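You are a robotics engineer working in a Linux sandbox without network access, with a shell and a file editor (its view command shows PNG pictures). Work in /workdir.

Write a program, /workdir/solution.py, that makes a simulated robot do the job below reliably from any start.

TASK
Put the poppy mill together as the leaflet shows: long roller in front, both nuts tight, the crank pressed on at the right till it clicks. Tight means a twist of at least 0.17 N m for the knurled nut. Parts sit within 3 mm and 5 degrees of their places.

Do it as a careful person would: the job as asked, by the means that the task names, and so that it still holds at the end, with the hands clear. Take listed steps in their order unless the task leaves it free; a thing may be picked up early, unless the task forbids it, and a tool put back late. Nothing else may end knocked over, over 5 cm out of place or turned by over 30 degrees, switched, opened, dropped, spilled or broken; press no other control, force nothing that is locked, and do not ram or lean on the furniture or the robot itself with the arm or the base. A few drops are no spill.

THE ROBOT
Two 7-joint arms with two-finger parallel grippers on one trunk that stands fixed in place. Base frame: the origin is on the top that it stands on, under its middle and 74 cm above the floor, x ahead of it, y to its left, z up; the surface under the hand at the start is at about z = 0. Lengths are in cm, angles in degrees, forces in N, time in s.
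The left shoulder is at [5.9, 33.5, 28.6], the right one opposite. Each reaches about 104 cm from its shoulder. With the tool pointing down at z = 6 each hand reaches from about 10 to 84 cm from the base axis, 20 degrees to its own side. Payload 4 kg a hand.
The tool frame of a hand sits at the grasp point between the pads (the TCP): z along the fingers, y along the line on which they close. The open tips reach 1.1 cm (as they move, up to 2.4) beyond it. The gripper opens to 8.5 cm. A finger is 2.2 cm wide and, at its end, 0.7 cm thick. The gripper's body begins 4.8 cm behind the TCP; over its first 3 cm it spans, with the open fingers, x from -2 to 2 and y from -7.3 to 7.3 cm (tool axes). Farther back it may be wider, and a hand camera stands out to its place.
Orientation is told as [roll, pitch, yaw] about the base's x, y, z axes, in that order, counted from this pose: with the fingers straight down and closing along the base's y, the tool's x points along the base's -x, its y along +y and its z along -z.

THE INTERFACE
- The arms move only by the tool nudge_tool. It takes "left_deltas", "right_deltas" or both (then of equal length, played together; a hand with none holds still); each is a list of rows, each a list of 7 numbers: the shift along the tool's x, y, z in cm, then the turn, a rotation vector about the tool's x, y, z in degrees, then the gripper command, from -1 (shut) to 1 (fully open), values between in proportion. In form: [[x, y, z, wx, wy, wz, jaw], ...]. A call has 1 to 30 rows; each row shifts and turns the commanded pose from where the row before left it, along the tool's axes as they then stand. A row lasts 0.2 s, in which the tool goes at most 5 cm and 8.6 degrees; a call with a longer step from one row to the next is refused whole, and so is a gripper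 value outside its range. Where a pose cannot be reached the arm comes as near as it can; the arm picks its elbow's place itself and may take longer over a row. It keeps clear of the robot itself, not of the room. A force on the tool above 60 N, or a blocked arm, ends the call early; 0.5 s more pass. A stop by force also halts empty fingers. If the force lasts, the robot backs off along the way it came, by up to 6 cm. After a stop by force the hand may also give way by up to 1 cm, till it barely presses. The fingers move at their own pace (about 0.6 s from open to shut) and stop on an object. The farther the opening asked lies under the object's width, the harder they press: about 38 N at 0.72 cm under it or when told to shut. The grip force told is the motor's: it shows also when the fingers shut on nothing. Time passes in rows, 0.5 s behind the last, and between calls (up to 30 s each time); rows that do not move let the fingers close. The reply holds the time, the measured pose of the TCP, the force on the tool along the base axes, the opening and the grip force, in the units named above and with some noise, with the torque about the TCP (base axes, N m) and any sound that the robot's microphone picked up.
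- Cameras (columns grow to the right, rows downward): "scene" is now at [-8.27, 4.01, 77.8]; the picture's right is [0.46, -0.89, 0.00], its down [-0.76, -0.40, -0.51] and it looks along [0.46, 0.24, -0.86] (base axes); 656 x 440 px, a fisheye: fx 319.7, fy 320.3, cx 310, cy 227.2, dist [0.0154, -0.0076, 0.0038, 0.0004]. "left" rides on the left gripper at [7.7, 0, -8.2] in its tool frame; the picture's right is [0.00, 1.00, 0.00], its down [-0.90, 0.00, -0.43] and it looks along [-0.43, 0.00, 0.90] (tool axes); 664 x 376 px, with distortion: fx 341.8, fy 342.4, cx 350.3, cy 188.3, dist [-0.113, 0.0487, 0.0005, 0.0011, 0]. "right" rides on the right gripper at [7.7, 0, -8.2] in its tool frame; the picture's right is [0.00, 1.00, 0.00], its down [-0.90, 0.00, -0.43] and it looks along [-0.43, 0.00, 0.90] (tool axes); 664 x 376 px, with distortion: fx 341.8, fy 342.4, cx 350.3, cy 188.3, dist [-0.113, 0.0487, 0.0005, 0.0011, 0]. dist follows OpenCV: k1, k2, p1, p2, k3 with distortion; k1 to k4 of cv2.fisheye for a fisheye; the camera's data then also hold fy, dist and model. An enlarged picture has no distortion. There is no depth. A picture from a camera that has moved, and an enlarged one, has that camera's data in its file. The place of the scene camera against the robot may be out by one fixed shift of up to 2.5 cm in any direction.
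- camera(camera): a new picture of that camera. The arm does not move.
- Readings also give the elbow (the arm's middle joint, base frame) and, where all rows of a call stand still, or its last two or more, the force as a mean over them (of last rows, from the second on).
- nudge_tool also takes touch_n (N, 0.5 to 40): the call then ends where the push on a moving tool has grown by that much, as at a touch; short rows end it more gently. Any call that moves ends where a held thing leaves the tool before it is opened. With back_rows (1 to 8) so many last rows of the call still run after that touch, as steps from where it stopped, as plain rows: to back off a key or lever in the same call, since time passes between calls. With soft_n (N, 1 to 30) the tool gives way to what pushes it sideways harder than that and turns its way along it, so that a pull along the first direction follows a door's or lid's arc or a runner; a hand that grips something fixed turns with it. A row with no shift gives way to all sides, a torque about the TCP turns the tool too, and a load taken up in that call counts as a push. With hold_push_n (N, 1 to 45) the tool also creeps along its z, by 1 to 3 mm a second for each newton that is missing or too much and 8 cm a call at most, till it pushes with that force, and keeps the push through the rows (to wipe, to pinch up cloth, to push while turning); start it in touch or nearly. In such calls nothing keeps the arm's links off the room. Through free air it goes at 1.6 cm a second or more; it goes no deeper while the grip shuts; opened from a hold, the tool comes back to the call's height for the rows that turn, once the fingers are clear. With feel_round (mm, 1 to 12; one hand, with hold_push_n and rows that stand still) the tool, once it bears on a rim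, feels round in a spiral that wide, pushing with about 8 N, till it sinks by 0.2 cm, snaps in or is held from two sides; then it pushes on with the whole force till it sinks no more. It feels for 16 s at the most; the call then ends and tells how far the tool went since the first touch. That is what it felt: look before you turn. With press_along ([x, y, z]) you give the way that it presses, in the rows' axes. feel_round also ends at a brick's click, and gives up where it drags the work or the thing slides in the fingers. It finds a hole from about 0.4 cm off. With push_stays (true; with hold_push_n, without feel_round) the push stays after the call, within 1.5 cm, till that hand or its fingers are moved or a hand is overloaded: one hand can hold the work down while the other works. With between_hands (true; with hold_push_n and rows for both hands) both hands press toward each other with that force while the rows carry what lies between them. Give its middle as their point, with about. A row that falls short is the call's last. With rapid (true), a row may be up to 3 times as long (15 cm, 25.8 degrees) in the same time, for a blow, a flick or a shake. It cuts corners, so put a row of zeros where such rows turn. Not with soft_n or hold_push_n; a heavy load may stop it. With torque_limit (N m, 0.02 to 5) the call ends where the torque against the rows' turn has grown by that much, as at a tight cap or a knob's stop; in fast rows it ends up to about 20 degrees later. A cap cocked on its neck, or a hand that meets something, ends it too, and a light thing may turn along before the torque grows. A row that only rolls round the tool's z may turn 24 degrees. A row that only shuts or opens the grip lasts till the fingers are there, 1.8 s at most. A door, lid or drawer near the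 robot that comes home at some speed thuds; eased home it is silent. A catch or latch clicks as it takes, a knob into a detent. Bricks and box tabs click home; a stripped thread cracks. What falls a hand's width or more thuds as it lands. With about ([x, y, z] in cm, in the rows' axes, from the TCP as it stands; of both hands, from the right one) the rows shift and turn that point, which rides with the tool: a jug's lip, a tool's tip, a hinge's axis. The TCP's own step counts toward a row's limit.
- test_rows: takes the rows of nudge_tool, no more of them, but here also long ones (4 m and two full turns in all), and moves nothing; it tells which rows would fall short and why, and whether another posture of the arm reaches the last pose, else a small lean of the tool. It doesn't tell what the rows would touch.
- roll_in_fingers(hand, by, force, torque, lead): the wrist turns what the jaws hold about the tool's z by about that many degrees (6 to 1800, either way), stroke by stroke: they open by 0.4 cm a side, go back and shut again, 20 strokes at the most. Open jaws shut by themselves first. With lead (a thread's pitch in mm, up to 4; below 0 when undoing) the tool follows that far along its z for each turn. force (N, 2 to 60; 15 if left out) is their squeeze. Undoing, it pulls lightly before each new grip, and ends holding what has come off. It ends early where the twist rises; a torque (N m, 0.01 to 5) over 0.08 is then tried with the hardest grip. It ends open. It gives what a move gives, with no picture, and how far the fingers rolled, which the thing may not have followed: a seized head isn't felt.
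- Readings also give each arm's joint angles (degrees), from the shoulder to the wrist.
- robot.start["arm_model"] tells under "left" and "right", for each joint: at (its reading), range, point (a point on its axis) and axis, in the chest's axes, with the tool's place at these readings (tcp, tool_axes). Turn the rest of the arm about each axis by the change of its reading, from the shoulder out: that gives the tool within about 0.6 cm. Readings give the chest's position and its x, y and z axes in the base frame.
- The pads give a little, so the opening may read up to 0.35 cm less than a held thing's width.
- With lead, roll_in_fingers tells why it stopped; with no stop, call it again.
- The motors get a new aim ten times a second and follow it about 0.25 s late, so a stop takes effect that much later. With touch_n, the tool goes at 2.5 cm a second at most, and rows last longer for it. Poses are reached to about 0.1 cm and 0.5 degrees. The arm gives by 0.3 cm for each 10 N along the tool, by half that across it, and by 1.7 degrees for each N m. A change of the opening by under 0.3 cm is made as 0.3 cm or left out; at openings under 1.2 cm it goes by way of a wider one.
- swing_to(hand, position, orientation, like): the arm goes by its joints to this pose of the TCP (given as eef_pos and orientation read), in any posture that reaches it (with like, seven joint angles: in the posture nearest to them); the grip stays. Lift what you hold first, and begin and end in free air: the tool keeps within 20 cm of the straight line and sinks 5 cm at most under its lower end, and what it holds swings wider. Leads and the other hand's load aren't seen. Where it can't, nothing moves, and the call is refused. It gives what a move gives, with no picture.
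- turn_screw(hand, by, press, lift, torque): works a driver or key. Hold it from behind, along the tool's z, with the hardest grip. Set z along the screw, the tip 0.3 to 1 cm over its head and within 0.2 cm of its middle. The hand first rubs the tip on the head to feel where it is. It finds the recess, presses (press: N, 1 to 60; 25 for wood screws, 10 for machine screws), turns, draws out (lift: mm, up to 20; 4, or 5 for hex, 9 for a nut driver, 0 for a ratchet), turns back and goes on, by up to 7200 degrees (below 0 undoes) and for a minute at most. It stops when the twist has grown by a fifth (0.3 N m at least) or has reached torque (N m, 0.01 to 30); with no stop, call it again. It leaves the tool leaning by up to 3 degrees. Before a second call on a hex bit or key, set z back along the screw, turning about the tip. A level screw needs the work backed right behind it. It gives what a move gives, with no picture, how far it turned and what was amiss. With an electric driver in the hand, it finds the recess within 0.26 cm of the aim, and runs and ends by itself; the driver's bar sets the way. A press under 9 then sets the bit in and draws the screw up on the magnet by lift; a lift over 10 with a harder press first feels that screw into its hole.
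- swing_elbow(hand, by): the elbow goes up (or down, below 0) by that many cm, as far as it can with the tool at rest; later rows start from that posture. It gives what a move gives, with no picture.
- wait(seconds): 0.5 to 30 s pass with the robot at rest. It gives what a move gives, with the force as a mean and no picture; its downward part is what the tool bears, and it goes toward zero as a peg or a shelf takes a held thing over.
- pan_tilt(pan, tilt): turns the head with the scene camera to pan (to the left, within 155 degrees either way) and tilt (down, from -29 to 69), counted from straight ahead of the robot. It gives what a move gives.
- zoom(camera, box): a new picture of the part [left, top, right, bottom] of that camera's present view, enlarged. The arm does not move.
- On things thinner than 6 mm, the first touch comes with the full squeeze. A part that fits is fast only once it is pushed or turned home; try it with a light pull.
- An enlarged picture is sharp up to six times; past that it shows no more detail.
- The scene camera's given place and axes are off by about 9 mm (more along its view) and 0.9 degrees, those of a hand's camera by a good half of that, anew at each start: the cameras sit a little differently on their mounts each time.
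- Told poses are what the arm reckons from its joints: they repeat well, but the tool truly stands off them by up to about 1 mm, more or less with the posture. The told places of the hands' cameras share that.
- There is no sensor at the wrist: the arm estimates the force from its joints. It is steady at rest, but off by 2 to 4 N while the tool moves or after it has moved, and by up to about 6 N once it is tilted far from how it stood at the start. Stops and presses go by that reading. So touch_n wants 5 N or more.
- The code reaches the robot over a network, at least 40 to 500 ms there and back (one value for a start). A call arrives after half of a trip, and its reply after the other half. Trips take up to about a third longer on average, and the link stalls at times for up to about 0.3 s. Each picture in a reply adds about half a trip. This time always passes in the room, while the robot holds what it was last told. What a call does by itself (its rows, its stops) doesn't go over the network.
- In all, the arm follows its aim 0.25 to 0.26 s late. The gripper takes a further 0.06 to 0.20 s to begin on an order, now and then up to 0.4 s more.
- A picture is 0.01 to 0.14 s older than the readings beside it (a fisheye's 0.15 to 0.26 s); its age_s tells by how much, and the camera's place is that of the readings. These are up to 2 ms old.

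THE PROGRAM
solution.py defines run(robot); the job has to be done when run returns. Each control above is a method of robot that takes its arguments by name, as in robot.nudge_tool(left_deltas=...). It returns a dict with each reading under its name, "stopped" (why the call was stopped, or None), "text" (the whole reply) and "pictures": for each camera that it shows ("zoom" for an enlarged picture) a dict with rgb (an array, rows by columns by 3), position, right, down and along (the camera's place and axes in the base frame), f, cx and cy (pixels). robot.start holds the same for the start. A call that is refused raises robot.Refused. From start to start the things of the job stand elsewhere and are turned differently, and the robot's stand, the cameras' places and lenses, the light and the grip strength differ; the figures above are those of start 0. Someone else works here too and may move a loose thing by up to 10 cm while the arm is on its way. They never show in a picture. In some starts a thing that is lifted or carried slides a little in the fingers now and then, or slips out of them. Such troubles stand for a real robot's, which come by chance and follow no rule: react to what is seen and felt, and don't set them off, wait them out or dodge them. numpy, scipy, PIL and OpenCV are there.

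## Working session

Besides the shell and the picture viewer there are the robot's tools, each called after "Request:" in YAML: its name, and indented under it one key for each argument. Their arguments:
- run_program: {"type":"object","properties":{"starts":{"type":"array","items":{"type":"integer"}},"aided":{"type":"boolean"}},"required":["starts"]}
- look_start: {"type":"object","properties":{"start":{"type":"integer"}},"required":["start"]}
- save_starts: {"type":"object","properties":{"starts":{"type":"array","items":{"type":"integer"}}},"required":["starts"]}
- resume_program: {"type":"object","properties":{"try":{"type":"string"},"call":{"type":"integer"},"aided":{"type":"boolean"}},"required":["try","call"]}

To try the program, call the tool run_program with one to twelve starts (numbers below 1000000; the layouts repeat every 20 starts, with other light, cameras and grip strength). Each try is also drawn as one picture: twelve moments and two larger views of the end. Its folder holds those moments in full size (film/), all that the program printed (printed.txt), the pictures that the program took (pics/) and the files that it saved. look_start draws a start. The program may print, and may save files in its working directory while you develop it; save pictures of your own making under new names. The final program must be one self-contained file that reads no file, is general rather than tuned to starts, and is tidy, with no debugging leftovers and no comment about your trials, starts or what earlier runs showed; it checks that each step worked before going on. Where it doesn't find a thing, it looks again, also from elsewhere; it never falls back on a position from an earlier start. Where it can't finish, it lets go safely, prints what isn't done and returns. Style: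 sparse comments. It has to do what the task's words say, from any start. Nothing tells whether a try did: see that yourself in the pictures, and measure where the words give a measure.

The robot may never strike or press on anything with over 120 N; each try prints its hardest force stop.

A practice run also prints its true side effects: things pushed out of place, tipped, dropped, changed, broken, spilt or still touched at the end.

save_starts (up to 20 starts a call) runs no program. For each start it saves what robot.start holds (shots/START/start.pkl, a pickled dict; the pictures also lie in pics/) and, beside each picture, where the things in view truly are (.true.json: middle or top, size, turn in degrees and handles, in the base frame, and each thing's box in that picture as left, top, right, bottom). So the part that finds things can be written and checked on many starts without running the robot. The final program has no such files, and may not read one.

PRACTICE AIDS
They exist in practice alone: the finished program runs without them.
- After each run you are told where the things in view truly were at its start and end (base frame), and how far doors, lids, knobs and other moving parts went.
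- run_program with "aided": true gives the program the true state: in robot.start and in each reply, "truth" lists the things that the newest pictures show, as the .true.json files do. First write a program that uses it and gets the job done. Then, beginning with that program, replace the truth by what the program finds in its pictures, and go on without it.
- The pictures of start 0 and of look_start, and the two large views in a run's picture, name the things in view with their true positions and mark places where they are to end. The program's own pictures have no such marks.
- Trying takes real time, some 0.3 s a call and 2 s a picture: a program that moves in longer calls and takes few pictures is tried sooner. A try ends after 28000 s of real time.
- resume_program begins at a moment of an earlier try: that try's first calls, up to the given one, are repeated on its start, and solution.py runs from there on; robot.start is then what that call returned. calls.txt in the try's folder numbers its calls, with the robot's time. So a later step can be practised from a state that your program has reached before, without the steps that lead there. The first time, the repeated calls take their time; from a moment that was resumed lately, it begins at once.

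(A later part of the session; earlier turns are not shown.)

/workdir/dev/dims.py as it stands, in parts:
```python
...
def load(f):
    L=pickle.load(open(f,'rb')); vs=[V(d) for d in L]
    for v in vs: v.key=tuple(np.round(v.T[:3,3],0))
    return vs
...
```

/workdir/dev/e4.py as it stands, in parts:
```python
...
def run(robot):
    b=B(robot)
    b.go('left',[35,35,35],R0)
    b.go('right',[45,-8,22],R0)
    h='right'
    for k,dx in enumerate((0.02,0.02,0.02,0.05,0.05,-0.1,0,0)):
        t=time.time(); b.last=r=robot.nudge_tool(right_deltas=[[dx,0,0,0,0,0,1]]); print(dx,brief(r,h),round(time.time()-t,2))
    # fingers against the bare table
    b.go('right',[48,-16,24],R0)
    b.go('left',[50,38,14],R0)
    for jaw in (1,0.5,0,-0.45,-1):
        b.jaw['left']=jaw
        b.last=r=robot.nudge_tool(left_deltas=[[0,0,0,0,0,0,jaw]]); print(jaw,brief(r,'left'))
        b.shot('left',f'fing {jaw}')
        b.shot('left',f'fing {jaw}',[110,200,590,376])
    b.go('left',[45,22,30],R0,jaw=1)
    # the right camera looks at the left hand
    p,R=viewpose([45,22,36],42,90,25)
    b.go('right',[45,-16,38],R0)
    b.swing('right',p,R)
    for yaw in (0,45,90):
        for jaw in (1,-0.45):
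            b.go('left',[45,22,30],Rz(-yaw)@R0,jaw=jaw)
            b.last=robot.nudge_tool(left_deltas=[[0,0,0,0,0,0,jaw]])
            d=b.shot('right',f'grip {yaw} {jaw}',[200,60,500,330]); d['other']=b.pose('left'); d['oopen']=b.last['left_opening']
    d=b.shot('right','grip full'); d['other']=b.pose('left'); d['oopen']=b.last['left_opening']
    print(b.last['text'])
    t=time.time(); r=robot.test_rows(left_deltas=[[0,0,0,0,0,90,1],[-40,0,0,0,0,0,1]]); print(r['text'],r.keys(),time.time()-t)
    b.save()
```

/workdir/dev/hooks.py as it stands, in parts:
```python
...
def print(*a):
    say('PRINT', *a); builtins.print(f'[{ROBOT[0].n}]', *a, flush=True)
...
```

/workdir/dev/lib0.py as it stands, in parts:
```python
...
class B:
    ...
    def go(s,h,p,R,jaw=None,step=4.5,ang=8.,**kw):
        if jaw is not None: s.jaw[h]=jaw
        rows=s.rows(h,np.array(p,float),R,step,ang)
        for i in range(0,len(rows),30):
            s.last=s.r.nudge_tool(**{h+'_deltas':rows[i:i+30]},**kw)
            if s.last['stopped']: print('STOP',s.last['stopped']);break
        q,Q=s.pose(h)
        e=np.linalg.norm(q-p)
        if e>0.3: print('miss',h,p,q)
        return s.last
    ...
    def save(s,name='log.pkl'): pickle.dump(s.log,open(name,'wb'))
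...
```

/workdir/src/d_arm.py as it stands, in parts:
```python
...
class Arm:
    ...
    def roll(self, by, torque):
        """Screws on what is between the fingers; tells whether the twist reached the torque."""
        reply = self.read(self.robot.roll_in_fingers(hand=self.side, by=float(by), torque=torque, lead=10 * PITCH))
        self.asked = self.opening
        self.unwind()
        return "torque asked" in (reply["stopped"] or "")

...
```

View /tmp/s917.png

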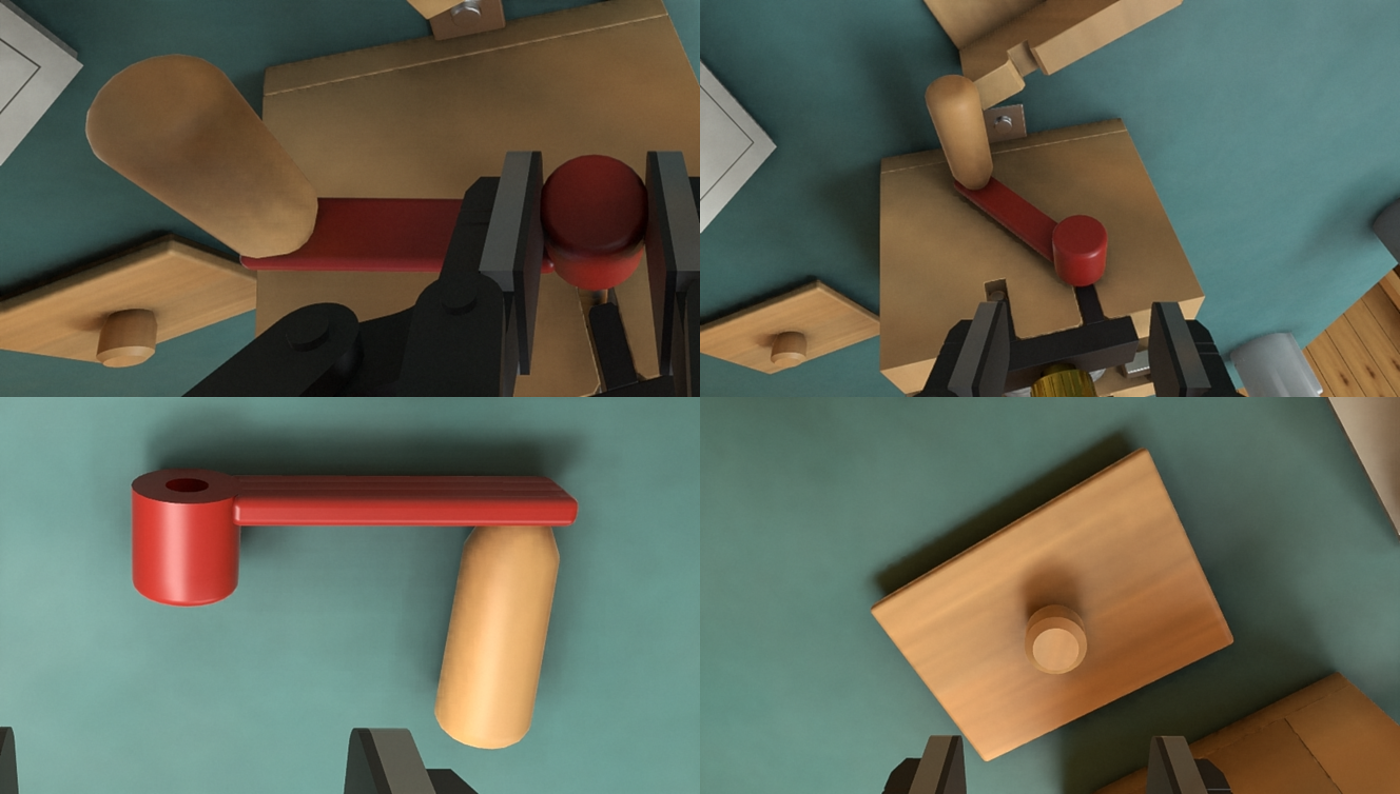

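```bash
cd /workdir; python3 - <<'E'
from PIL import Image
def sheet(files,out,cols=3,w=640):
    ims=[Image.open(f).convert('RGB') for f in files]
    ims=[i.resize((w,int(i.height*w/i.width))) for i in ims]
    h=max(i.height for i in ims)
    S=Image.new('RGB',(w*cols,h*((len(ims)+cols-1)//cols)))
    for k,i in enumerate(ims): S.paste(i,((k%cols)*w,(k//cols)*h))
    S.save(out)
import glob
def pick(run,ks):
    fs=sorted(glob.glob(f'runs/{run}/pics/*_zoom.png'))
    return [fs[k] for k in ks]
q='runs/058_start912/pics/'
sheet([q+'269_zoom.png',q+'312_zoom.png']+pick('057_start901',[-5])+pick('058_start910',[-5])+pick('059_start919',[-5])+pick('058_start912',[-1]),'/tmp/s912.png',2,640)
E
```

```text
(no output)
```

View /tmp/s912.png

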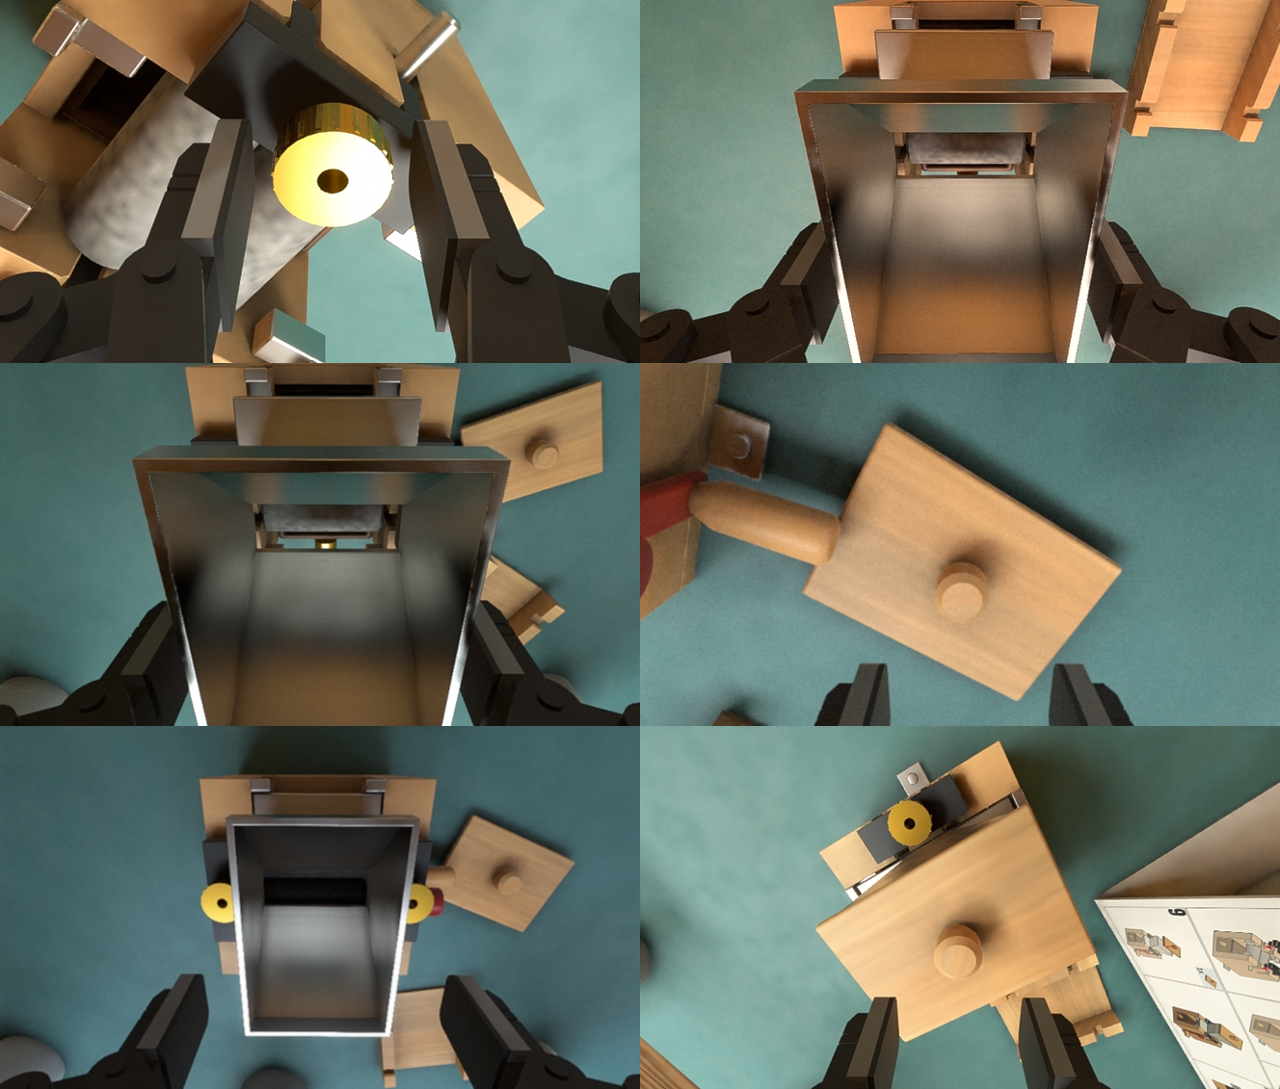

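Request:
run_program:
  starts: [1000,1003,1006,1007,1010,1015,1018]

```text
start 1000: the program ran to its end; ended at 962 s after 314 calls; force stops 0; side effects: none; picture: runs/060_start1000/film.png
truly, at the start (base frame, cm): meal scuttle middle [21.8, 5.5, 2.5], turned -119.0 degrees; long roller middle [22.6, -11.0, 2.8], turned 31.0 degrees; short roller middle [15.7, -13.5, 2.8], turned 31.0 degrees; axle keeper middle [39.7, 40.9, 1.6], turned 65.0 degrees; axle keeper middle [30.0, 18.5, 1.6], turned 6.0 degrees; seed hopper middle [60.6, 8.2, 4.3], turned 101.0 degrees; hopper cover middle [35.5, -21.4, 1.8], turned -171.0 degrees; knurled nut middle [41.7, 20.8, 0.8], turned -78.0 degrees; knurled nut middle [43.4, 27.5, 0.8], turned 173.0 degrees; mill crank middle [24.9, -29.5, 1.1], turned -75.0 degrees; roller rest middle [18.9, -11.6, 1.6], turned -59.0 degrees
truly, at the end (base frame, cm): meal scuttle middle [38.3, 0.0, 3.7], turned -90.0 degrees; long roller middle [37.9, -1.3, 9.6], turned 180.0 degrees; short roller middle [41.7, 0.0, 9.6], turned 0.0 degrees; axle keeper middle [39.7, -5.6, 11.8], turned 90.0 degrees; axle keeper middle [39.8, 5.7, 11.8], turned -90.0 degrees; seed hopper middle [39.9, 0.0, 15.9], turned 90.0 degrees; hopper cover middle [39.8, 0.0, 21.2], turned -90.0 degrees; knurled nut middle [39.8, 5.7, 14.2], turned -103.0 degrees; knurled nut middle [39.8, -5.7, 14.2], turned 121.0 degrees; mill crank middle [37.9, -10.2, 6.3], turned 177.0 degrees
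The poppy mill is put together.

start 1003: the program ran to its end; ended at 898 s after 304 calls; force stops 0; side effects: none; picture: runs/060_start1003/film.png
truly, at the start (base frame, cm): meal scuttle middle [18.9, -5.6, 2.5], turned -53.0 degrees; long roller middle [34.8, -23.6, 2.8], turned 8.0 degrees; short roller middle [27.5, -23.2, 2.8], turned 8.0 degrees; axle keeper middle [12.1, 6.9, 1.6], turned 78.0 degrees; axle keeper middle [34.2, 18.4, 1.6], turned 27.0 degrees; seed hopper middle [61.2, 0.8, 4.3], turned 79.0 degrees; hopper cover middle [48.0, -30.3, 1.8], turned 100.0 degrees; knurled nut middle [47.7, 13.4, 0.8], turned -140.0 degrees; knurled nut middle [32.7, 29.0, 0.8], turned 40.0 degrees; mill crank middle [36.0, -43.5, 2.9], turned -164.0 degrees; roller rest middle [31.1, -22.7, 1.6], turned -82.0 degrees
truly, at the end (base frame, cm): meal scuttle middle [38.3, -5.0, 3.7], turned -90.0 degrees; long roller middle [38.0, -6.3, 9.6], turned -180.0 degrees; short roller middle [41.7, -5.1, 9.6], turned -180.0 degrees; axle keeper middle [39.8, -10.6, 11.8], turned 90.0 degrees; axle keeper middle [39.9, 0.7, 11.8], turned 90.0 degrees; seed hopper middle [39.8, -4.9, 15.9], turned 90.0 degrees; hopper cover middle [39.9, -4.9, 21.2], turned 90.0 degrees; knurled nut middle [39.8, 0.7, 14.2], turned -158.0 degrees; knurled nut middle [39.8, -10.7, 14.2], turned -29.0 degrees; mill crank middle [38.0, -15.2, 6.3], turned 180.0 degrees
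The poppy mill is put together.

start 1006: the program ran to its end; ended at 1092 s after 401 calls; force stops 0; side effects: none; picture: runs/060_start1006/film.png
truly, at the start (base frame, cm): meal scuttle middle [22.7, -9.9, 2.5], turned 119.0 degrees; long roller middle [31.7, -33.6, 2.8], turned 23.0 degrees; short roller middle [24.5, -35.2, 2.8], turned 23.0 degrees; axle keeper middle [48.3, -6.2, 1.6], turned 174.0 degrees; axle keeper middle [22.2, 3.1, 1.6], turned -74.0 degrees; seed hopper middle [53.8, 13.0, 4.3], turned 164.0 degrees; hopper cover middle [46.7, -26.9, 1.8], turned -112.0 degrees; knurled nut middle [42.7, 11.9, 0.8], turned -104.0 degrees; knurled nut middle [39.3, 20.3, 0.8], turned -93.0 degrees; mill crank middle [44.7, -42.1, 1.1], turned 142.0 degrees; leaflet middle [67.4, -38.8, 13.3], turned -90.0 degrees; roller rest middle [27.9, -33.7, 1.6], turned -67.0 degrees
truly, at the end (base frame, cm): meal scuttle middle [38.3, -10.0, 3.7], turned -90.0 degrees; long roller middle [37.9, -11.3, 9.6], turned -180.0 degrees; short roller middle [41.6, -10.0, 9.6], turned 0.0 degrees; axle keeper middle [39.8, -4.3, 11.8], turned 90.0 degrees; axle keeper middle [39.8, -15.7, 11.8], turned -90.0 degrees; seed hopper middle [39.8, -10.0, 15.9], turned 90.0 degrees; hopper cover middle [39.8, -10.0, 21.2], turned -90.0 degrees; knurled nut middle [39.8, -4.3, 14.2], turned -131.0 degrees; mill crank middle [37.9, -20.2, 6.3], turned 180.0 degrees
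The poppy mill is put together.

start 1007: the program ran to its end; ended at 898 s after 314 calls; force stops 0; side effects: none; picture: runs/060_start1007/film.png
truly, at the start (base frame, cm): meal scuttle middle [26.3, 7.1, 2.5], turned 172.0 degrees; long roller middle [31.0, -30.8, 2.8], turned 1.0 degrees; short roller middle [23.8, -29.5, 2.8], turned 1.0 degrees; axle keeper middle [46.7, 34.3, 1.6], turned 106.0 degrees; axle keeper middle [21.6, 25.9, 1.6], turned -35.0 degrees; seed hopper middle [47.4, 12.9, 4.3], turned -109.0 degrees; hopper cover middle [21.0, -13.3, 1.8], turned 11.0 degrees; knurled nut middle [36.7, 16.7, 0.8], turned -105.0 degrees; knurled nut middle [50.6, 23.7, 0.8], turned -57.0 degrees; mill crank middle [31.0, -52.3, 1.1], turned -19.0 degrees; leaflet middle [61.5, -35.4, 13.3], turned -84.0 degrees; roller rest middle [27.5, -29.5, 1.6], turned -89.0 degrees
truly, at the end (base frame, cm): meal scuttle middle [38.3, -10.1, 3.7], turned -90.0 degrees; long roller middle [37.9, -11.3, 9.6], turned -180.0 degrees; short roller middle [41.6, -9.9, 9.6], turned 0.0 degrees; axle keeper middle [39.8, -15.7, 11.8], turned 90.0 degrees; axle keeper middle [39.8, -4.2, 11.8], turned -90.0 degrees; seed hopper middle [39.9, -10.1, 15.9], turned -90.0 degrees; hopper cover middle [39.9, -10.1, 21.2], turned 90.0 degrees; knurled nut middle [39.8, -4.3, 14.2], turned -117.0 degrees; knurled nut middle [39.8, -15.7, 14.2], turned -107.0 degrees; mill crank middle [38.0, -20.2, 6.3], turned 1.0 degrees
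The poppy mill is put together.

start 1010: the program ran to its end; ended at 1028 s after 369 calls; force stops 0; side effects: none; picture: runs/060_start1010/film.png
truly, at the start (base frame, cm): meal scuttle middle [24.0, -2.1, 2.5], turned -98.0 degrees; long roller middle [22.1, -25.6, 2.8], turned -11.0 degrees; short roller middle [15.3, -22.9, 2.8], turned -11.0 degrees; axle keeper middle [25.2, 13.1, 1.6], turned -35.0 degrees; axle keeper middle [33.7, 18.8, 1.6], turned 160.0 degrees; seed hopper middle [56.2, 8.7, 4.3], turned -110.0 degrees; hopper cover middle [37.6, -28.4, 1.8], turned 169.0 degrees; knurled nut middle [39.5, 10.2, 0.8], turned 119.0 degrees; knurled nut middle [27.7, 24.1, 0.8], turned -65.0 degrees; mill crank middle [37.7, -48.0, 2.9], turned -153.0 degrees; roller rest middle [18.9, -23.6, 1.6], turned -101.0 degrees; leaflet middle [64.3, -43.5, 13.3], turned -85.0 degrees
truly, at the end (base frame, cm): meal scuttle middle [38.3, -10.1, 3.7], turned -90.0 degrees; long roller middle [38.0, -11.3, 9.6], turned 0.0 degrees; axle keeper middle [39.7, -4.4, 11.8], turned -90.0 degrees; axle keeper middle [39.8, -15.7, 11.8], turned 90.0 degrees; seed hopper middle [39.7, -10.0, 15.9], turned -90.0 degrees; hopper cover middle [39.9, -10.0, 21.2], turned -90.0 degrees; knurled nut middle [39.8, -4.3, 14.2], turned 98.0 degrees; knurled nut middle [39.8, -15.7, 14.2], turned -112.0 degrees; mill crank middle [38.0, -20.2, 6.3], turned 1.0 degrees
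scuttle: the scuttle slipped out of the fingers
scuttle: the scuttle slipped out of the fingers
The poppy mill is put together.

start 1015: the program ran to its end; ended at 1149 s after 414 calls; force stops 0; side effects: none; picture: runs/060_start1015/film.png
truly, at the start (base frame, cm): meal scuttle middle [16.0, 5.2, 2.5], turned 155.0 degrees; long roller middle [21.5, -23.0, 2.8], turned -13.0 degrees; short roller middle [14.8, -20.0, 2.8], turned -13.0 degrees; axle keeper middle [29.4, 33.1, 1.6], turned -170.0 degrees; axle keeper middle [16.4, 32.9, 1.6], turned 100.0 degrees; seed hopper middle [16.8, 23.6, 4.3], turned 81.0 degrees; hopper cover middle [36.7, -29.4, 1.8], turned -77.0 degrees; knurled nut middle [26.4, 18.3, 0.8], turned 179.0 degrees; knurled nut middle [34.8, 31.2, 0.8], turned 47.0 degrees; mill crank middle [16.6, -36.3, 2.9], turned 178.0 degrees; leaflet middle [56.4, -26.6, 13.3], turned -92.0 degrees; roller rest middle [18.3, -20.8, 1.6], turned -103.0 degrees
truly, at the end (base frame, cm): meal scuttle middle [28.3, 0.0, 3.7], turned -90.0 degrees; long roller middle [27.9, -1.3, 9.6], turned 0.0 degrees; short roller middle [31.7, -0.1, 9.6], turned -180.0 degrees; axle keeper middle [29.8, 5.8, 11.8], turned 90.0 degrees; axle keeper middle [29.9, -5.7, 11.8], turned -90.0 degrees; seed hopper middle [29.9, 0.0, 15.9], turned 90.0 degrees; hopper cover middle [29.9, 0.0, 21.2], turned -90.0 degrees; knurled nut middle [29.8, 5.7, 14.2], turned 150.0 degrees; knurled nut middle [29.8, -5.7, 14.2], turned -13.0 degrees; mill crank middle [28.0, -10.2, 6.3], turned 1.0 degrees
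left nut: the fingers didn't close on the nut 2
left nut: the nut 2 slipped out of the fingers
right nut: the left arm met something
The poppy mill is put together.

start 1018: the program ran to its end; ended at 1259 s after 421 calls; force stops 0; side effects: none; picture: runs/060_start1018/film.png
truly, at the start (base frame, cm): meal scuttle middle [11.1, 13.4, 2.5], turned -96.0 degrees; long roller middle [26.2, -28.7, 2.8], turned 25.0 degrees; short roller middle [19.1, -30.5, 2.8], turned 25.0 degrees; axle keeper middle [30.8, 23.1, 1.6], turned -169.0 degrees; axle keeper middle [32.1, 9.7, 1.6], turned -97.0 degrees; seed hopper middle [46.5, -2.2, 4.3], turned -20.0 degrees; hopper cover middle [10.8, -12.2, 1.8], turned -112.0 degrees; knurled nut middle [25.5, 15.7, 0.8], turned 162.0 degrees; knurled nut middle [24.3, 20.8, 0.8], turned -53.0 degrees; leaflet middle [49.7, -40.7, 13.3], turned -87.0 degrees; roller rest middle [22.4, -28.9, 1.6], turned -65.0 degrees
truly, at the end (base frame, cm): meal scuttle middle [28.3, -9.9, 3.7], turned -90.0 degrees; long roller middle [27.9, -11.3, 9.6], turned -180.0 degrees; short roller middle [31.7, -10.0, 9.6], turned -180.0 degrees; axle keeper middle [29.8, -15.8, 11.8], turned 90.0 degrees; axle keeper middle [29.8, -4.3, 11.8], turned -90.0 degrees; seed hopper middle [29.8, -10.0, 15.9], turned -90.0 degrees; hopper cover middle [29.8, -10.0, 21.2], turned -90.0 degrees; knurled nut middle [29.8, -4.3, 14.2], turned 147.0 degrees; knurled nut middle [29.8, -15.7, 14.2], turned -121.0 degrees; mill crank middle [27.9, -20.2, 6.3], turned 180.0 degrees; leaflet middle [49.7, -40.7, 13.3], turned -87.0 degrees
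scuttle: the fingers didn't close on the scuttle
The poppy mill is put together.
```

```bash
cd /workdir; cat runs/060_start1015/printed.txt; awk '{printf "%s:%s:%s ", $1,$2,$4}' runs/060_start1015/calls.txt | sed 's/nudge_tool/n/g; s/test_rows/t/g; s/roll_in_fingers/ROLL/g' | cut -c1-6000 | tr ' ' '\n' | sed -n 235,330p | tr '\n' ' '; echo; ls runs/060_start1015/film; grep -l "met something$" runs/*/printed.txt; grep -h "arm met something" runs/*/printed.txt | sort | uniq -c; cat dev/mk.sh
```

```text
left nut: the fingers didn't close on the nut 2
left nut: the nut 2 slipped out of the fingers
right nut: the left arm met something
The poppy mill is put together.
235:437.5:n 236:439.2:n 237:440.1:n 238:441.8:n 239:442.0:t 240:446.4:n 241:450.4:n 242:450.5:camera 243:450.8:zoom 244:451.1:zoom 245:451.4:zoom 246:451.6:zoom 247:451.9:zoom 248:452.2:zoom 249:455.1:t 250:458.7:n 251:458.9:zoom 252:459.3:t 253:461.7:n 254:461.9:zoom 255:462.4:t 256:466.5:n 257:466.8:zoom 258:472.6:t 259:475.7:n 260:475.9:t 261:480.4:n 262:484.0:n 263:484.2:zoom 264:484.6:t 265:486.4:n 266:489.5:n 267:491.3:n 268:492.8:n 269:493.0:t 270:494.8:n 271:497.2:n 272:497.4:zoom 273:497.8:t 274:498.7:n 275:502.5:n 276:502.7:zoom 277:525.0:ROLL 278:525.2:zoom 279:526.3:n 280:587.0:ROLL 281:587.1:zoom 282:588.3:n 283:648.9:ROLL 284:649.1:zoom 285:650.2:n 286:693.9:ROLL 287:695.2:n 288:695.4:zoom 289:696.5:n 290:710.1:ROLL 291:711.4:n 292:711.6:zoom 293:713.5:n 294:714.1:t 295:720.1:n 296:720.4:t 297:725.6:n 298:725.8:zoom 299:726.2:t 300:727.2:n 301:730.3:n 302:731.9:n 303:733.5:n 304:733.8:t 305:735.3:n 306:738.4:n 307:738.5:zoom 308:738.9:t 309:739.8:n 310:743.7:n 311:743.9:zoom 312:764.0:ROLL 313:765.1:n 314:765.2:zoom 315:766.4:n 316:825.3:ROLL 317:825.5:zoom 318:826.6:n 319:884.9:ROLL 320:885.1:zoom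 321:886.4:n 322:918.7:ROLL 323:918.9:zoom 324:920.0:n 325:966.7:ROLL 326:966.9:zoom 327:968.2:n 328:969.8:n 329:972.6:n 330:974.0:t 
00_0s.png
01_37s.png
02_63s.png
03_120s.png
04_160s.png
05_221s.png
06_279s.png
07_397s.png
08_476s.png
09_825s.png
10_1023s.png
11_1149s.png
runs/048_start618/printed.txt
runs/050_start705/printed.txt
runs/060_start1015/printed.txt
      2 crank: the left arm met something
      1 right nut: the left arm met something
#!/bin/bash
# usage: mk.sh UPTO [RESUME] [extra file]
cd /workdir
(cat src/*.py dev/hooks.py; echo "UPTO, RESUME = ${1:-None}, '${2}'"; cat dev/main.py $3) > solution.py
python3 -c "import ast;ast.parse(open('solution.py').read())"
```

View /workdir/runs/060_start1015/film.png

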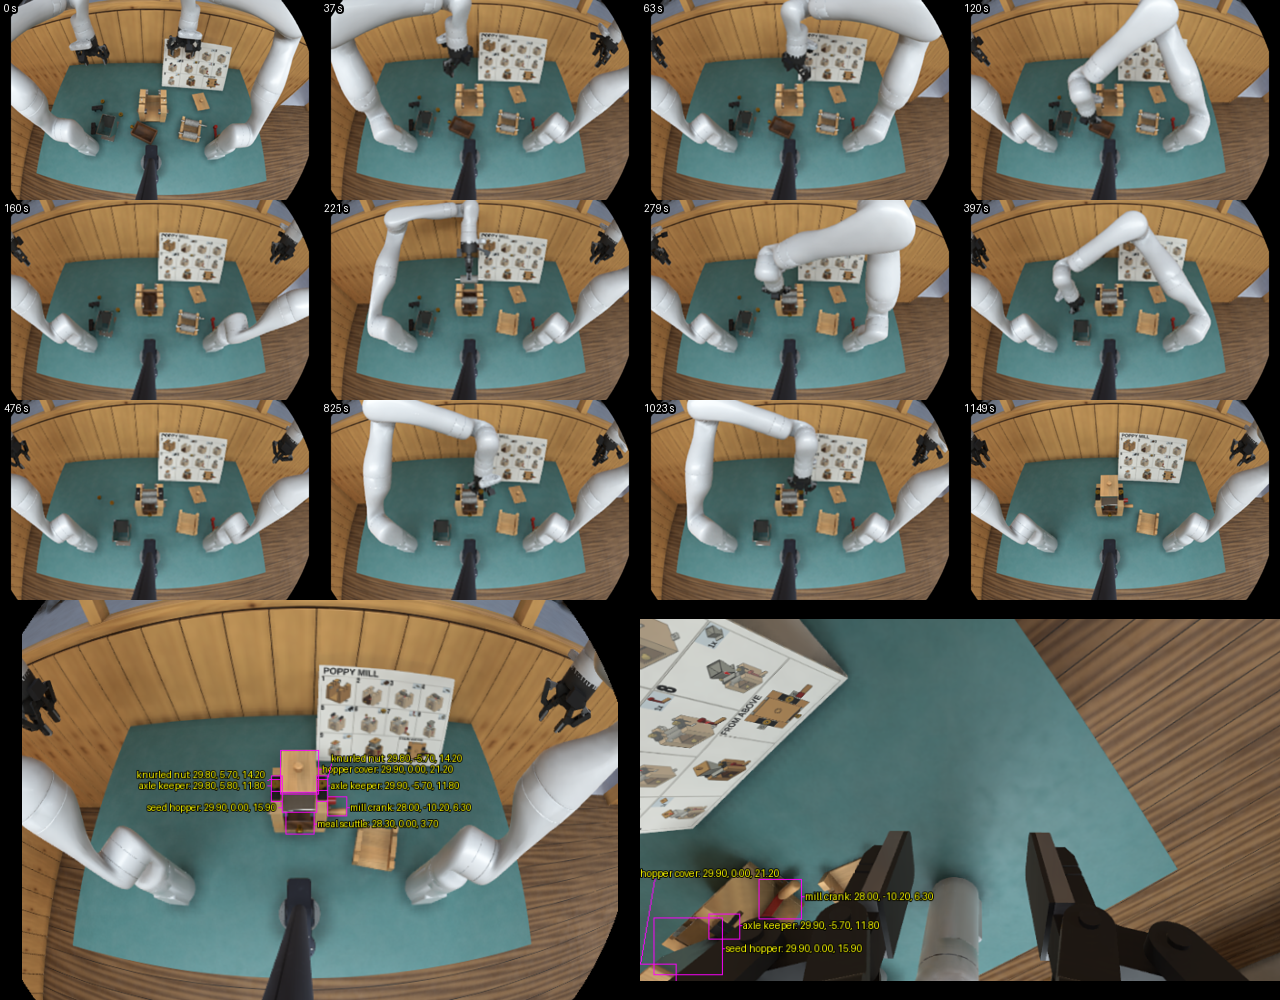

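```bash
cd /workdir; sed -n 322,350p runs/060_start1015/calls.txt | tr '\n' ';'; echo; python3 - <<'E'
import json,glob,numpy as np
from PIL import Image
fs=sorted(glob.glob('runs/060_start1015/pics/*_zoom.json'))
print([f[-13:-10] for f in fs[-24:]])
j=json.load(open(fs[-1])); print(j.keys())
for f in fs[-22:-8]:
    j=json.load(open(f)); print(f[-13:-10], np.round(j['position'],2), np.round(j['along'],2), np.round(j['right'],2))
E
cat dev/hooks.py | head -60
```

```text
322 918.7 s roll_in_fingers;323 918.9 s zoom;324 920.0 s nudge_tool;325 966.7 s roll_in_fingers;326 966.9 s zoom;327 968.2 s nudge_tool;328 969.8 s nudge_tool;329 972.6 s nudge_tool;330 974.0 s test_rows;331 978.5 s nudge_tool;332 978.7 s zoom;333 979.1 s test_rows;334 980.3 s nudge_tool;335 983.5 s nudge_tool;336 984.8 s nudge_tool;337 997.4 s roll_in_fingers;338 997.5 s zoom;339 998.7 s nudge_tool;340 1010.5 s roll_in_fingers;341 1010.7 s zoom;342 1011.9 s nudge_tool;343 1023.5 s roll_in_fingers;344 1023.6 s zoom;345 1025.6 s nudge_tool;346 1026.1 s test_rows;347 1031.5 s nudge_tool;348 1031.7 s test_rows;349 1036.6 s nudge_tool;350 1036.7 s zoom;
['324', '329', '333', '339', '349', '353', '356', '360', '364', '367', '371', '377', '383', '386', '390', '396', '406', '415', '421', '431', '437', '442', '452', '460']
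dict_keys(['position', 'right', 'down', 'along', 'f', 'cx', 'cy', 'age_s'])
333 [37.04  3.4  24.36] [-0.41  0.13 -0.91] [-0.3  -0.95  0.  ]
339 [38.32 24.42 19.  ] [-0.21  0.38 -0.9 ] [-0.88 -0.47  0.  ]
349 [ 25.95 -12.42  26.12] [ 0.21  0.37 -0.9 ] [-0.87  0.5   0.  ]
353 [ 25.92 -12.26  25.18] [ 0.22  0.36 -0.91] [-0.86  0.5  -0.01]
356 [22.86 -8.58 25.13] [ 0.39  0.15 -0.91] [-0.39  0.92 -0.01]
360 [22.6  -8.77 24.64] [ 0.41  0.17 -0.9 ] [-0.39  0.92 -0.01]
364 [22.65 -8.77 24.49] [ 0.4   0.17 -0.9 ] [-0.38  0.92  0.  ]
367 [22.67 -8.62 24.29] [ 0.4   0.16 -0.9 ] [-0.38  0.93 -0.01]
371 [ 29.97 -11.44  24.  ] [ 0.09  0.42 -0.9 ] [-0.97  0.22  0.01]
377 [37.13 -3.56 32.35] [-0.41 -0.12 -0.91] [ 0.27 -0.96  0.01]
383 [37.29 -7.43 24.33] [-0.41  0.09 -0.91] [-0.22 -0.97  0.  ]
386 [37.33 -7.71 24.26] [-0.42  0.11 -0.9 ] [-0.25 -0.97  0.  ]
390 [37.16 -7.86 24.25] [-0.41  0.12 -0.9 ] [-0.28 -0.96  0.  ]
396 [ 37.71 -37.04   8.93] [-0.94  0.03 -0.33] [-0.03 -1.    0.  ]


# ================= development hooks
import pickle, time, os
np.set_printoptions(precision=2, suppress=True, linewidth=200)
class Counting:
    def __init__(s, robot, n=0): s._r, s.n, s.start, s.Refused, s.clock = robot, n, robot.start, robot.Refused, 0; s.last=None
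    def __getattr__(s, k):
        f = getattr(s._r, k)
        def call(**kw):
            s.n += 1
            r = f(**kw)
            s.clock = r.get('clock', s.clock); s.last = r
            if 'truth' in r: s.truth = r['truth']
            if k == 'test_rows' and any('fall short' in q for q in r): LOG.append((s.n, k, {}, r['text']))
            if k not in ('zoom', 'camera', 'test_rows'):
                LOG.append((s.n, k, {a: b for a, b in kw.items() if 'deltas' not in a}, r['text']))
                st = r.get('stopped') or ''
                if st and 'as much as was asked' not in st and 'torque asked' not in st or r.get('heard'): say('   >', k, st[:110], r.get('heard'))
            return r
        return call
LOG, VIEWS, ROBOT = [], [], [None]
import builtins
def say(*a):
    with open('say.txt', 'a') as f: builtins.print(f'[{ROBOT[0].n} {ROBOT[0].clock:.0f}s]', *a, file=f)
def print(*a):
    say('PRINT', *a); builtins.print(f'[{ROBOT[0].n}]', *a, flush=True)
def six(T): return np.r_[T[:3, 3], turn_of(T)]
def overlay(view, objs, hiders=()):
    im = np.ascontiguousarray(view.rgb[:, :, ::-1]).copy()
    for k, (sh, T) in enumerate(objs):
        P, _ = view.edge_spots(sh, T, list(hiders), sh.radius / 40)
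        for u in view.project(apply(T, P)): im[int(round(u[1])), int(round(u[0]))] = (255, 255, 0)
    return im if view.tool is None else np.ascontiguousarray(im[::-1, ::-1])
_match = match
def match(view, shape, T, others):
    r = _match(view, shape, T, others)
    name = ([n for n, k in KINDS.items() if k.shape is shape] + ['stub'])[0]
    import inspect as _i
    who = _i.stack()[1].function
    if who not in ('find', 'settle', 'find_again'):
        if name == 'crank' and who == 'measure' and r[0] < 0.5: return r
        say('  match', who, name, np.round(r[:2], 2))
        if view.tool is not None:
            cv2.imwrite(f'o{ROBOT[0].n:03d}_{name.replace(" ", "_")}.jpg', overlay(view, [(shape, T)], others))
    return r
_find = find
def find(view, kind, lies, area, others, spread=ON_TABLE):
    r = _find(view, kind, lies, area, others, spread)
    name = [n for n, k in KINDS.items() if k is kind][0]
    say('  find', view.camera.name, name, round(r[0], 2), None if r[1] is None else six(r[1]))
    if r[1] is not None and view.tool is not None: cv2.imwrite(f'o{ROBOT[0].n:03d}_find_{name.replace(" ", "_")}.jpg', overlay(view, [(kind.shape, r[1])], others))
    return r
_picture = Arm.picture
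def picture(self, points=None):
    v = _picture(self, points)
    VIEWS.append(dict(n=ROBOT[0].n, rgb=cv2.imencode('.png', v.rgb)[1], f=v.f, centre=v.centre, told=v.told, tool=v.tool, fix=self.camera.fix.T.copy(), side=self.side, opening=self.opening, table=v.table, held=self.held, hold=self.hold, places=dict(JOB[0].places)))
    return v
Arm.picture = picture
JOB = [None]
```

```bash
cd /workdir; cp solution.py /tmp/keep_solution.py; cat > solution.py <<'E'
def run(robot):
    s = robot.start
    print({k: v for k, v in s.items() if k not in ("pictures", "arm_model", "text")})
    print(s["text"])
    robot.camera(camera="left")
    robot.camera(camera="scene")
E
python3 - <<'E'
from PIL import Image
q='runs/060_start1015/pics/'
files=[q+f'{k}_zoom.png' for k in (356,360,364,367,371,377,383,386,390)]
w=480
ims=[Image.open(f).convert('RGB') for f in files]
ims=[i.resize((w,int(i.height*w/i.width))) for i in ims]
h=max(i.height for i in ims)
S=Image.new('RGB',(w*3,h*3))
for k,i in enumerate(ims): S.paste(i,((k%3)*w,(k//3)*h))
S.save('/tmp/s1015.png')
E
```

```text
(no output)
```

View /tmp/s1015.png

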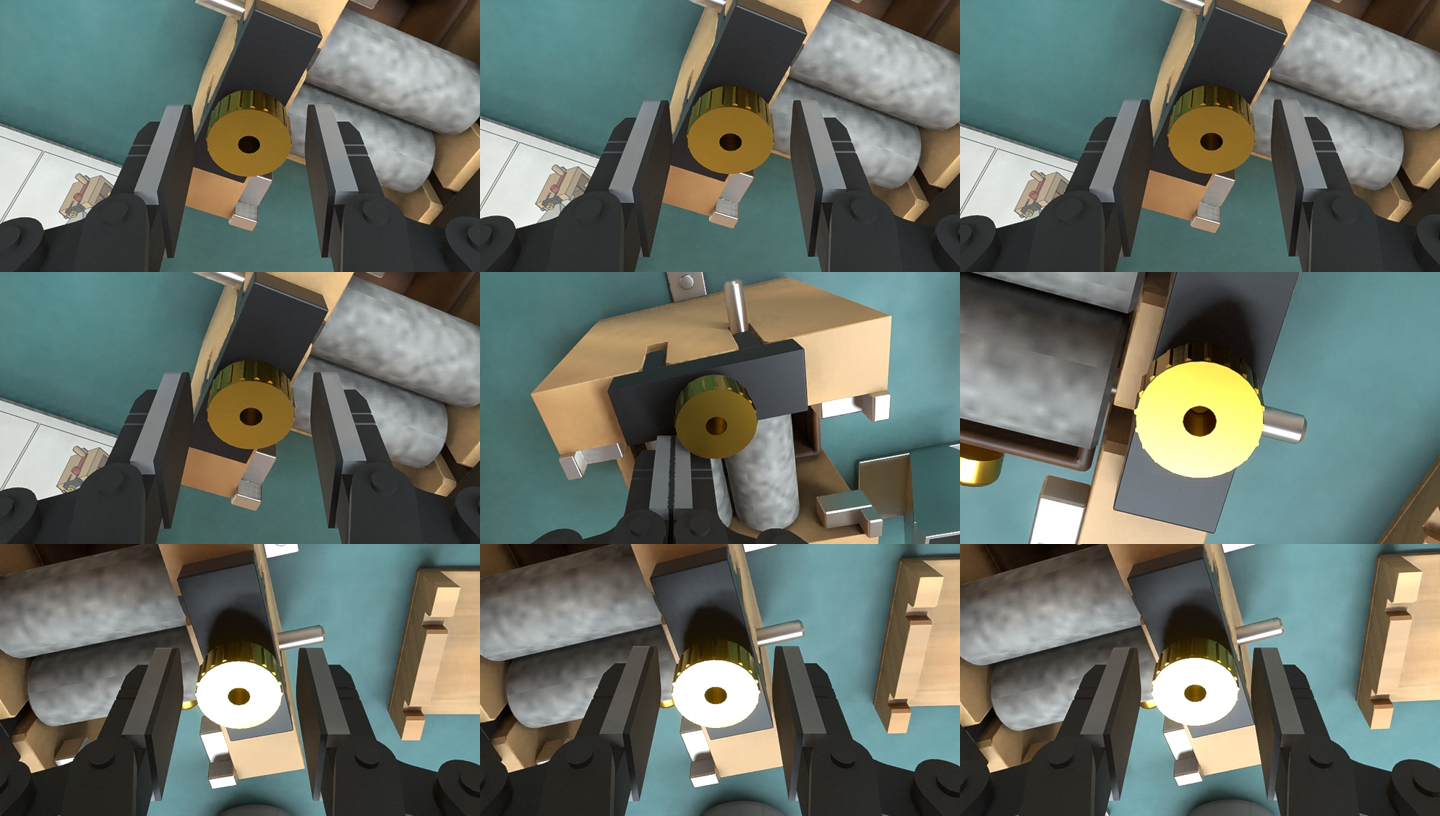

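Request:
resume_program:
  try: "060_start1015"
  call: 328

```text
start 1015: the program ran to its end; ended at 970 s after 2 calls; force stops 0; side effects: w mill nut1 is still touched; picture: runs/061_start1015/film.png
truly, at the start (base frame, cm): meal scuttle middle [16.0, 5.2, 2.5], turned 155.0 degrees; long roller middle [21.5, -23.0, 2.8], turned -13.0 degrees; short roller middle [14.8, -20.0, 2.8], turned -13.0 degrees; axle keeper middle [29.4, 33.1, 1.6], turned -170.0 degrees; axle keeper middle [16.4, 32.9, 1.6], turned 100.0 degrees; seed hopper middle [16.8, 23.6, 4.3], turned 81.0 degrees; hopper cover middle [36.7, -29.4, 1.8], turned -77.0 degrees; knurled nut middle [26.4, 18.3, 0.8], turned 179.0 degrees; knurled nut middle [34.8, 31.2, 0.8], turned 47.0 degrees; mill crank middle [16.6, -36.3, 2.9], turned 178.0 degrees; leaflet middle [56.4, -26.6, 13.3], turned -92.0 degrees; roller rest middle [18.3, -20.8, 1.6], turned -103.0 degrees
truly, at the end (base frame, cm): meal scuttle middle [28.3, 0.0, 3.7], turned -90.0 degrees; long roller middle [27.9, -1.4, 9.6], turned 0.0 degrees; short roller middle [31.7, -0.1, 9.6], turned -180.0 degrees; axle keeper middle [29.8, 5.8, 11.8], turned 90.0 degrees; axle keeper middle [29.9, -5.7, 11.8], turned -90.0 degrees; seed hopper middle [12.1, 14.1, 4.3], turned 90.0 degrees; hopper cover middle [36.7, -29.4, 1.8], turned -77.0 degrees; knurled nut middle [29.8, 5.7, 14.2], turned 150.0 degrees; knurled nut middle [29.8, -5.7, 14.2], turned -10.0 degrees; mill crank middle [16.6, -36.3, 2.9], turned 178.0 degrees; roller rest middle [18.3, -20.8, 1.6], turned -103.0 degrees; leaflet middle [56.4, -26.6, 13.3], turned -92.0 degrees
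{'stopped': 'stopped in row 2 (left hand): the arm was blocked (hand on something outside); the commanded pose is now the measured one', 'clock': 969.8, 'left_eef_pos': [31.41, -4.06, 15.95], 'left_orientation': [-1.7, -3.9, 77.4], 'left_ft_force': [1.8, 1.4, 0.2], 'left_moment': [-0.21, -0.02, -0.25], 'left_opening': 0.0, 'left_finger_force': 27.1, 'left_joint angles': [18.9, 50.7, -72.2, 95.7, 52.3, 76.5, 0.2], 'left_elbow': [36.71, 23.49, 55.7], 'right_eef_pos': [32.74, -59.9, 40.84], 'right_orientation': [-0.1, -0.3, 59.1], 'right_ft_force': [-0.9, 0.3, -1.4], 'right_moment': [0.1, -0.12, -0.02], 'right_opening': 3.67, 'right_finger_force': 0.1, 'right_joint angles': [-36.8, 8.7, 10.9, 78.4, -2.0, 93.0, -73.5], 'right_elbow': [10.91, -37.41, 70.18], "left joints allow a turn about the tool's z of": [190.0, -280.0], 'chest position': [-0.01, -0.0, 28.59], 'chest axes': [[1.0, -0.0001, 0.0], [0.0001, 1.0, 0.0], [0.0, 0.0, 1.0]], 'head pan, tilt': [0.0, 61.9], 'stops so far': 1, 'stopped in row 2 (left hand)': 'the arm was blocked (hand on something outside); the commanded pose is now the measured one'}
clock: 969.8
left_eef_pos: [31.41, -4.06, 15.95]
left_orientation: [-1.7, -3.9, 77.4]
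left_ft_force: [1.8, 1.4, 0.2]
left_moment: [-0.21, -0.02, -0.25]
left_opening: 0.0
left_finger_force: 27.1
left_joint angles: [18.9, 50.7, -72.2, 95.7, 52.3, 76.5, 0.2]
left_elbow: [36.71, 23.49, 55.7]
right_eef_pos: [32.74, -59.9, 40.84]
right_orientation: [-0.1, -0.3, 59.1]
right_ft_force: [-0.9, 0.3, -1.4]
right_moment: [0.1, -0.12, -0.02]
right_opening: 3.67
right_finger_force: 0.1
right_joint angles: [-36.8, 8.7, 10.9, 78.4, -2.0, 93.0, -73.5]
right_elbow: [10.91, -37.41, 70.18]
left joints allow a turn about the tool's z of: [190.0, -280.0]
chest position: [-0.01, -0.0, 28.59]
chest axes: [[1.0, -0.0001, 0.0], [0.0001, 1.0, 0.0], [0.0, 0.0, 1.0]]
head pan, tilt: [0.0, 61.9]
stops so far: 1
stopped in row 2 (left hand): the arm was blocked (hand on something outside); the commanded pose is now the measured one
```

```bash
cd /workdir; cp dev/clean_057.py solution.py
```

```text
(no output)
```

```bash
cd /workdir; cat > solution.py <<'E'
def run(robot):
    print(robot.start["text"])
E
```

```text
(no output)
```

Request:
resume_program:
  try: "060_start1015"
  call: 325

```text
start 1015: the program ran to its end; ended at 967 s after 0 calls; force stops 0; side effects: none; picture: runs/062_start1015/film.png
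truly, at the start (base frame, cm): meal scuttle middle [16.0, 5.2, 2.5], turned 155.0 degrees; long roller middle [21.5, -23.0, 2.8], turned -13.0 degrees; short roller middle [14.8, -20.0, 2.8], turned -13.0 degrees; axle keeper middle [29.4, 33.1, 1.6], turned -170.0 degrees; axle keeper middle [16.4, 32.9, 1.6], turned 100.0 degrees; seed hopper middle [16.8, 23.6, 4.3], turned 81.0 degrees; hopper cover middle [36.7, -29.4, 1.8], turned -77.0 degrees; knurled nut middle [26.4, 18.3, 0.8], turned 179.0 degrees; knurled nut middle [34.8, 31.2, 0.8], turned 47.0 degrees; mill crank middle [16.6, -36.3, 2.9], turned 178.0 degrees; leaflet middle [56.4, -26.6, 13.3], turned -92.0 degrees; roller rest middle [18.3, -20.8, 1.6], turned -103.0 degrees
truly, at the end (base frame, cm): meal scuttle middle [28.3, 0.0, 3.7], turned -90.0 degrees; long roller middle [27.9, -1.4, 9.6], turned 0.0 degrees; short roller middle [31.7, -0.1, 9.6], turned -180.0 degrees; axle keeper middle [29.8, 5.8, 11.8], turned 90.0 degrees; axle keeper middle [29.9, -5.7, 11.8], turned -90.0 degrees; seed hopper middle [12.1, 14.1, 4.3], turned 90.0 degrees; hopper cover middle [36.7, -29.4, 1.8], turned -77.0 degrees; knurled nut middle [29.8, 5.7, 14.2], turned 150.0 degrees; knurled nut middle [29.8, -5.7, 14.2], turned -10.0 degrees; mill crank middle [16.6, -36.3, 2.9], turned 178.0 degrees; roller rest middle [18.3, -20.8, 1.6], turned -103.0 degrees; leaflet middle [56.4, -26.6, 13.3], turned -92.0 degrees
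clock: 966.7
left_eef_pos: [31.61, -3.9, 15.93]
left_orientation: [0.5, -0.1, 77.1]
left_ft_force: [-0.7, 1.5, -1.8]
left_mean force: [-0.74, 1.39, -1.82]
left_moment: [-0.21, -0.2, -0.14]
left_opening: 0.0
left_finger_force: 27.3
left_joint angles: [14.8, 51.2, -74.1, 96.9, 51.0, 73.4, 2.9]
left_elbow: [37.6, 25.7, 55.39]
right_eef_pos: [32.76, -59.91, 40.87]
right_orientation: [-0.1, -0.3, 59.1]
right_ft_force: [-1.0, -0.6, -1.4]
right_mean force: [-0.94, -0.67, -1.42]
right_moment: [0.24, -0.16, -0.1]
right_opening: 3.67
right_finger_force: 0.1
right_joint angles: [-36.8, 8.8, 10.9, 78.4, -2.0, 93.0, -73.5]
right_elbow: [10.89, -37.3, 70.22]
chest position: [-0.0, 0.01, 28.59]
chest axes: [[1.0, 0.0, 0.0], [0.0, 1.0, 0.0], [0.0, 0.0, 1.0]]
head pan, tilt: [0.0, 61.9]
fingers rolled: 145.0
strokes: 4
stopped: the grip shut on nothing
```

```bash
cd /workdir; cp dev/clean_057.py solution.py; grep -h "roll_in_fingers" -A0 runs/04[0-4]*/log.txt 2>/dev/null | head -3 | cut -c1-300; grep -h "^stopped\|rolled" runs/0[34]*/log.txt | sed 's/[-0-9.]\+/N/g' | sort | uniq -c | sort -rn | head -20 | cut -c1-260
```

```text
--- 328 roll_in_fingers {'hand': 'right', 'by': 240.0, 'torque': 0.27, 'lead': 1.0}
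--
--- 332 roll_in_fingers {'hand': 'right', 'by': 720.0, 'torque': 0.27, 'lead': 1.0}
    808 fingers rolled: N
    278 stopped: the twist at the wrist rose to the torque asked for
    204 stopped in row N (right hand): the force on the tool changed by as much as was asked; the commanded pose now lies on the row's line, as far along as the tool got
    181 stopped in row N (left hand): the force on the tool changed by as much as was asked; the commanded pose now lies on the row's line, as far along as the tool got
     27 stopped in row N (right hand): the held thing left the tool; the commanded pose is now the measured one
     24 stopped in row N (left hand): the held thing left the tool; the commanded pose is now the measured one
      6 stopped in row N (left hand): the arm was blocked (upper arm on something outside); the commanded pose is now the measured one
      1 stopped: the grip shut on nothing
```

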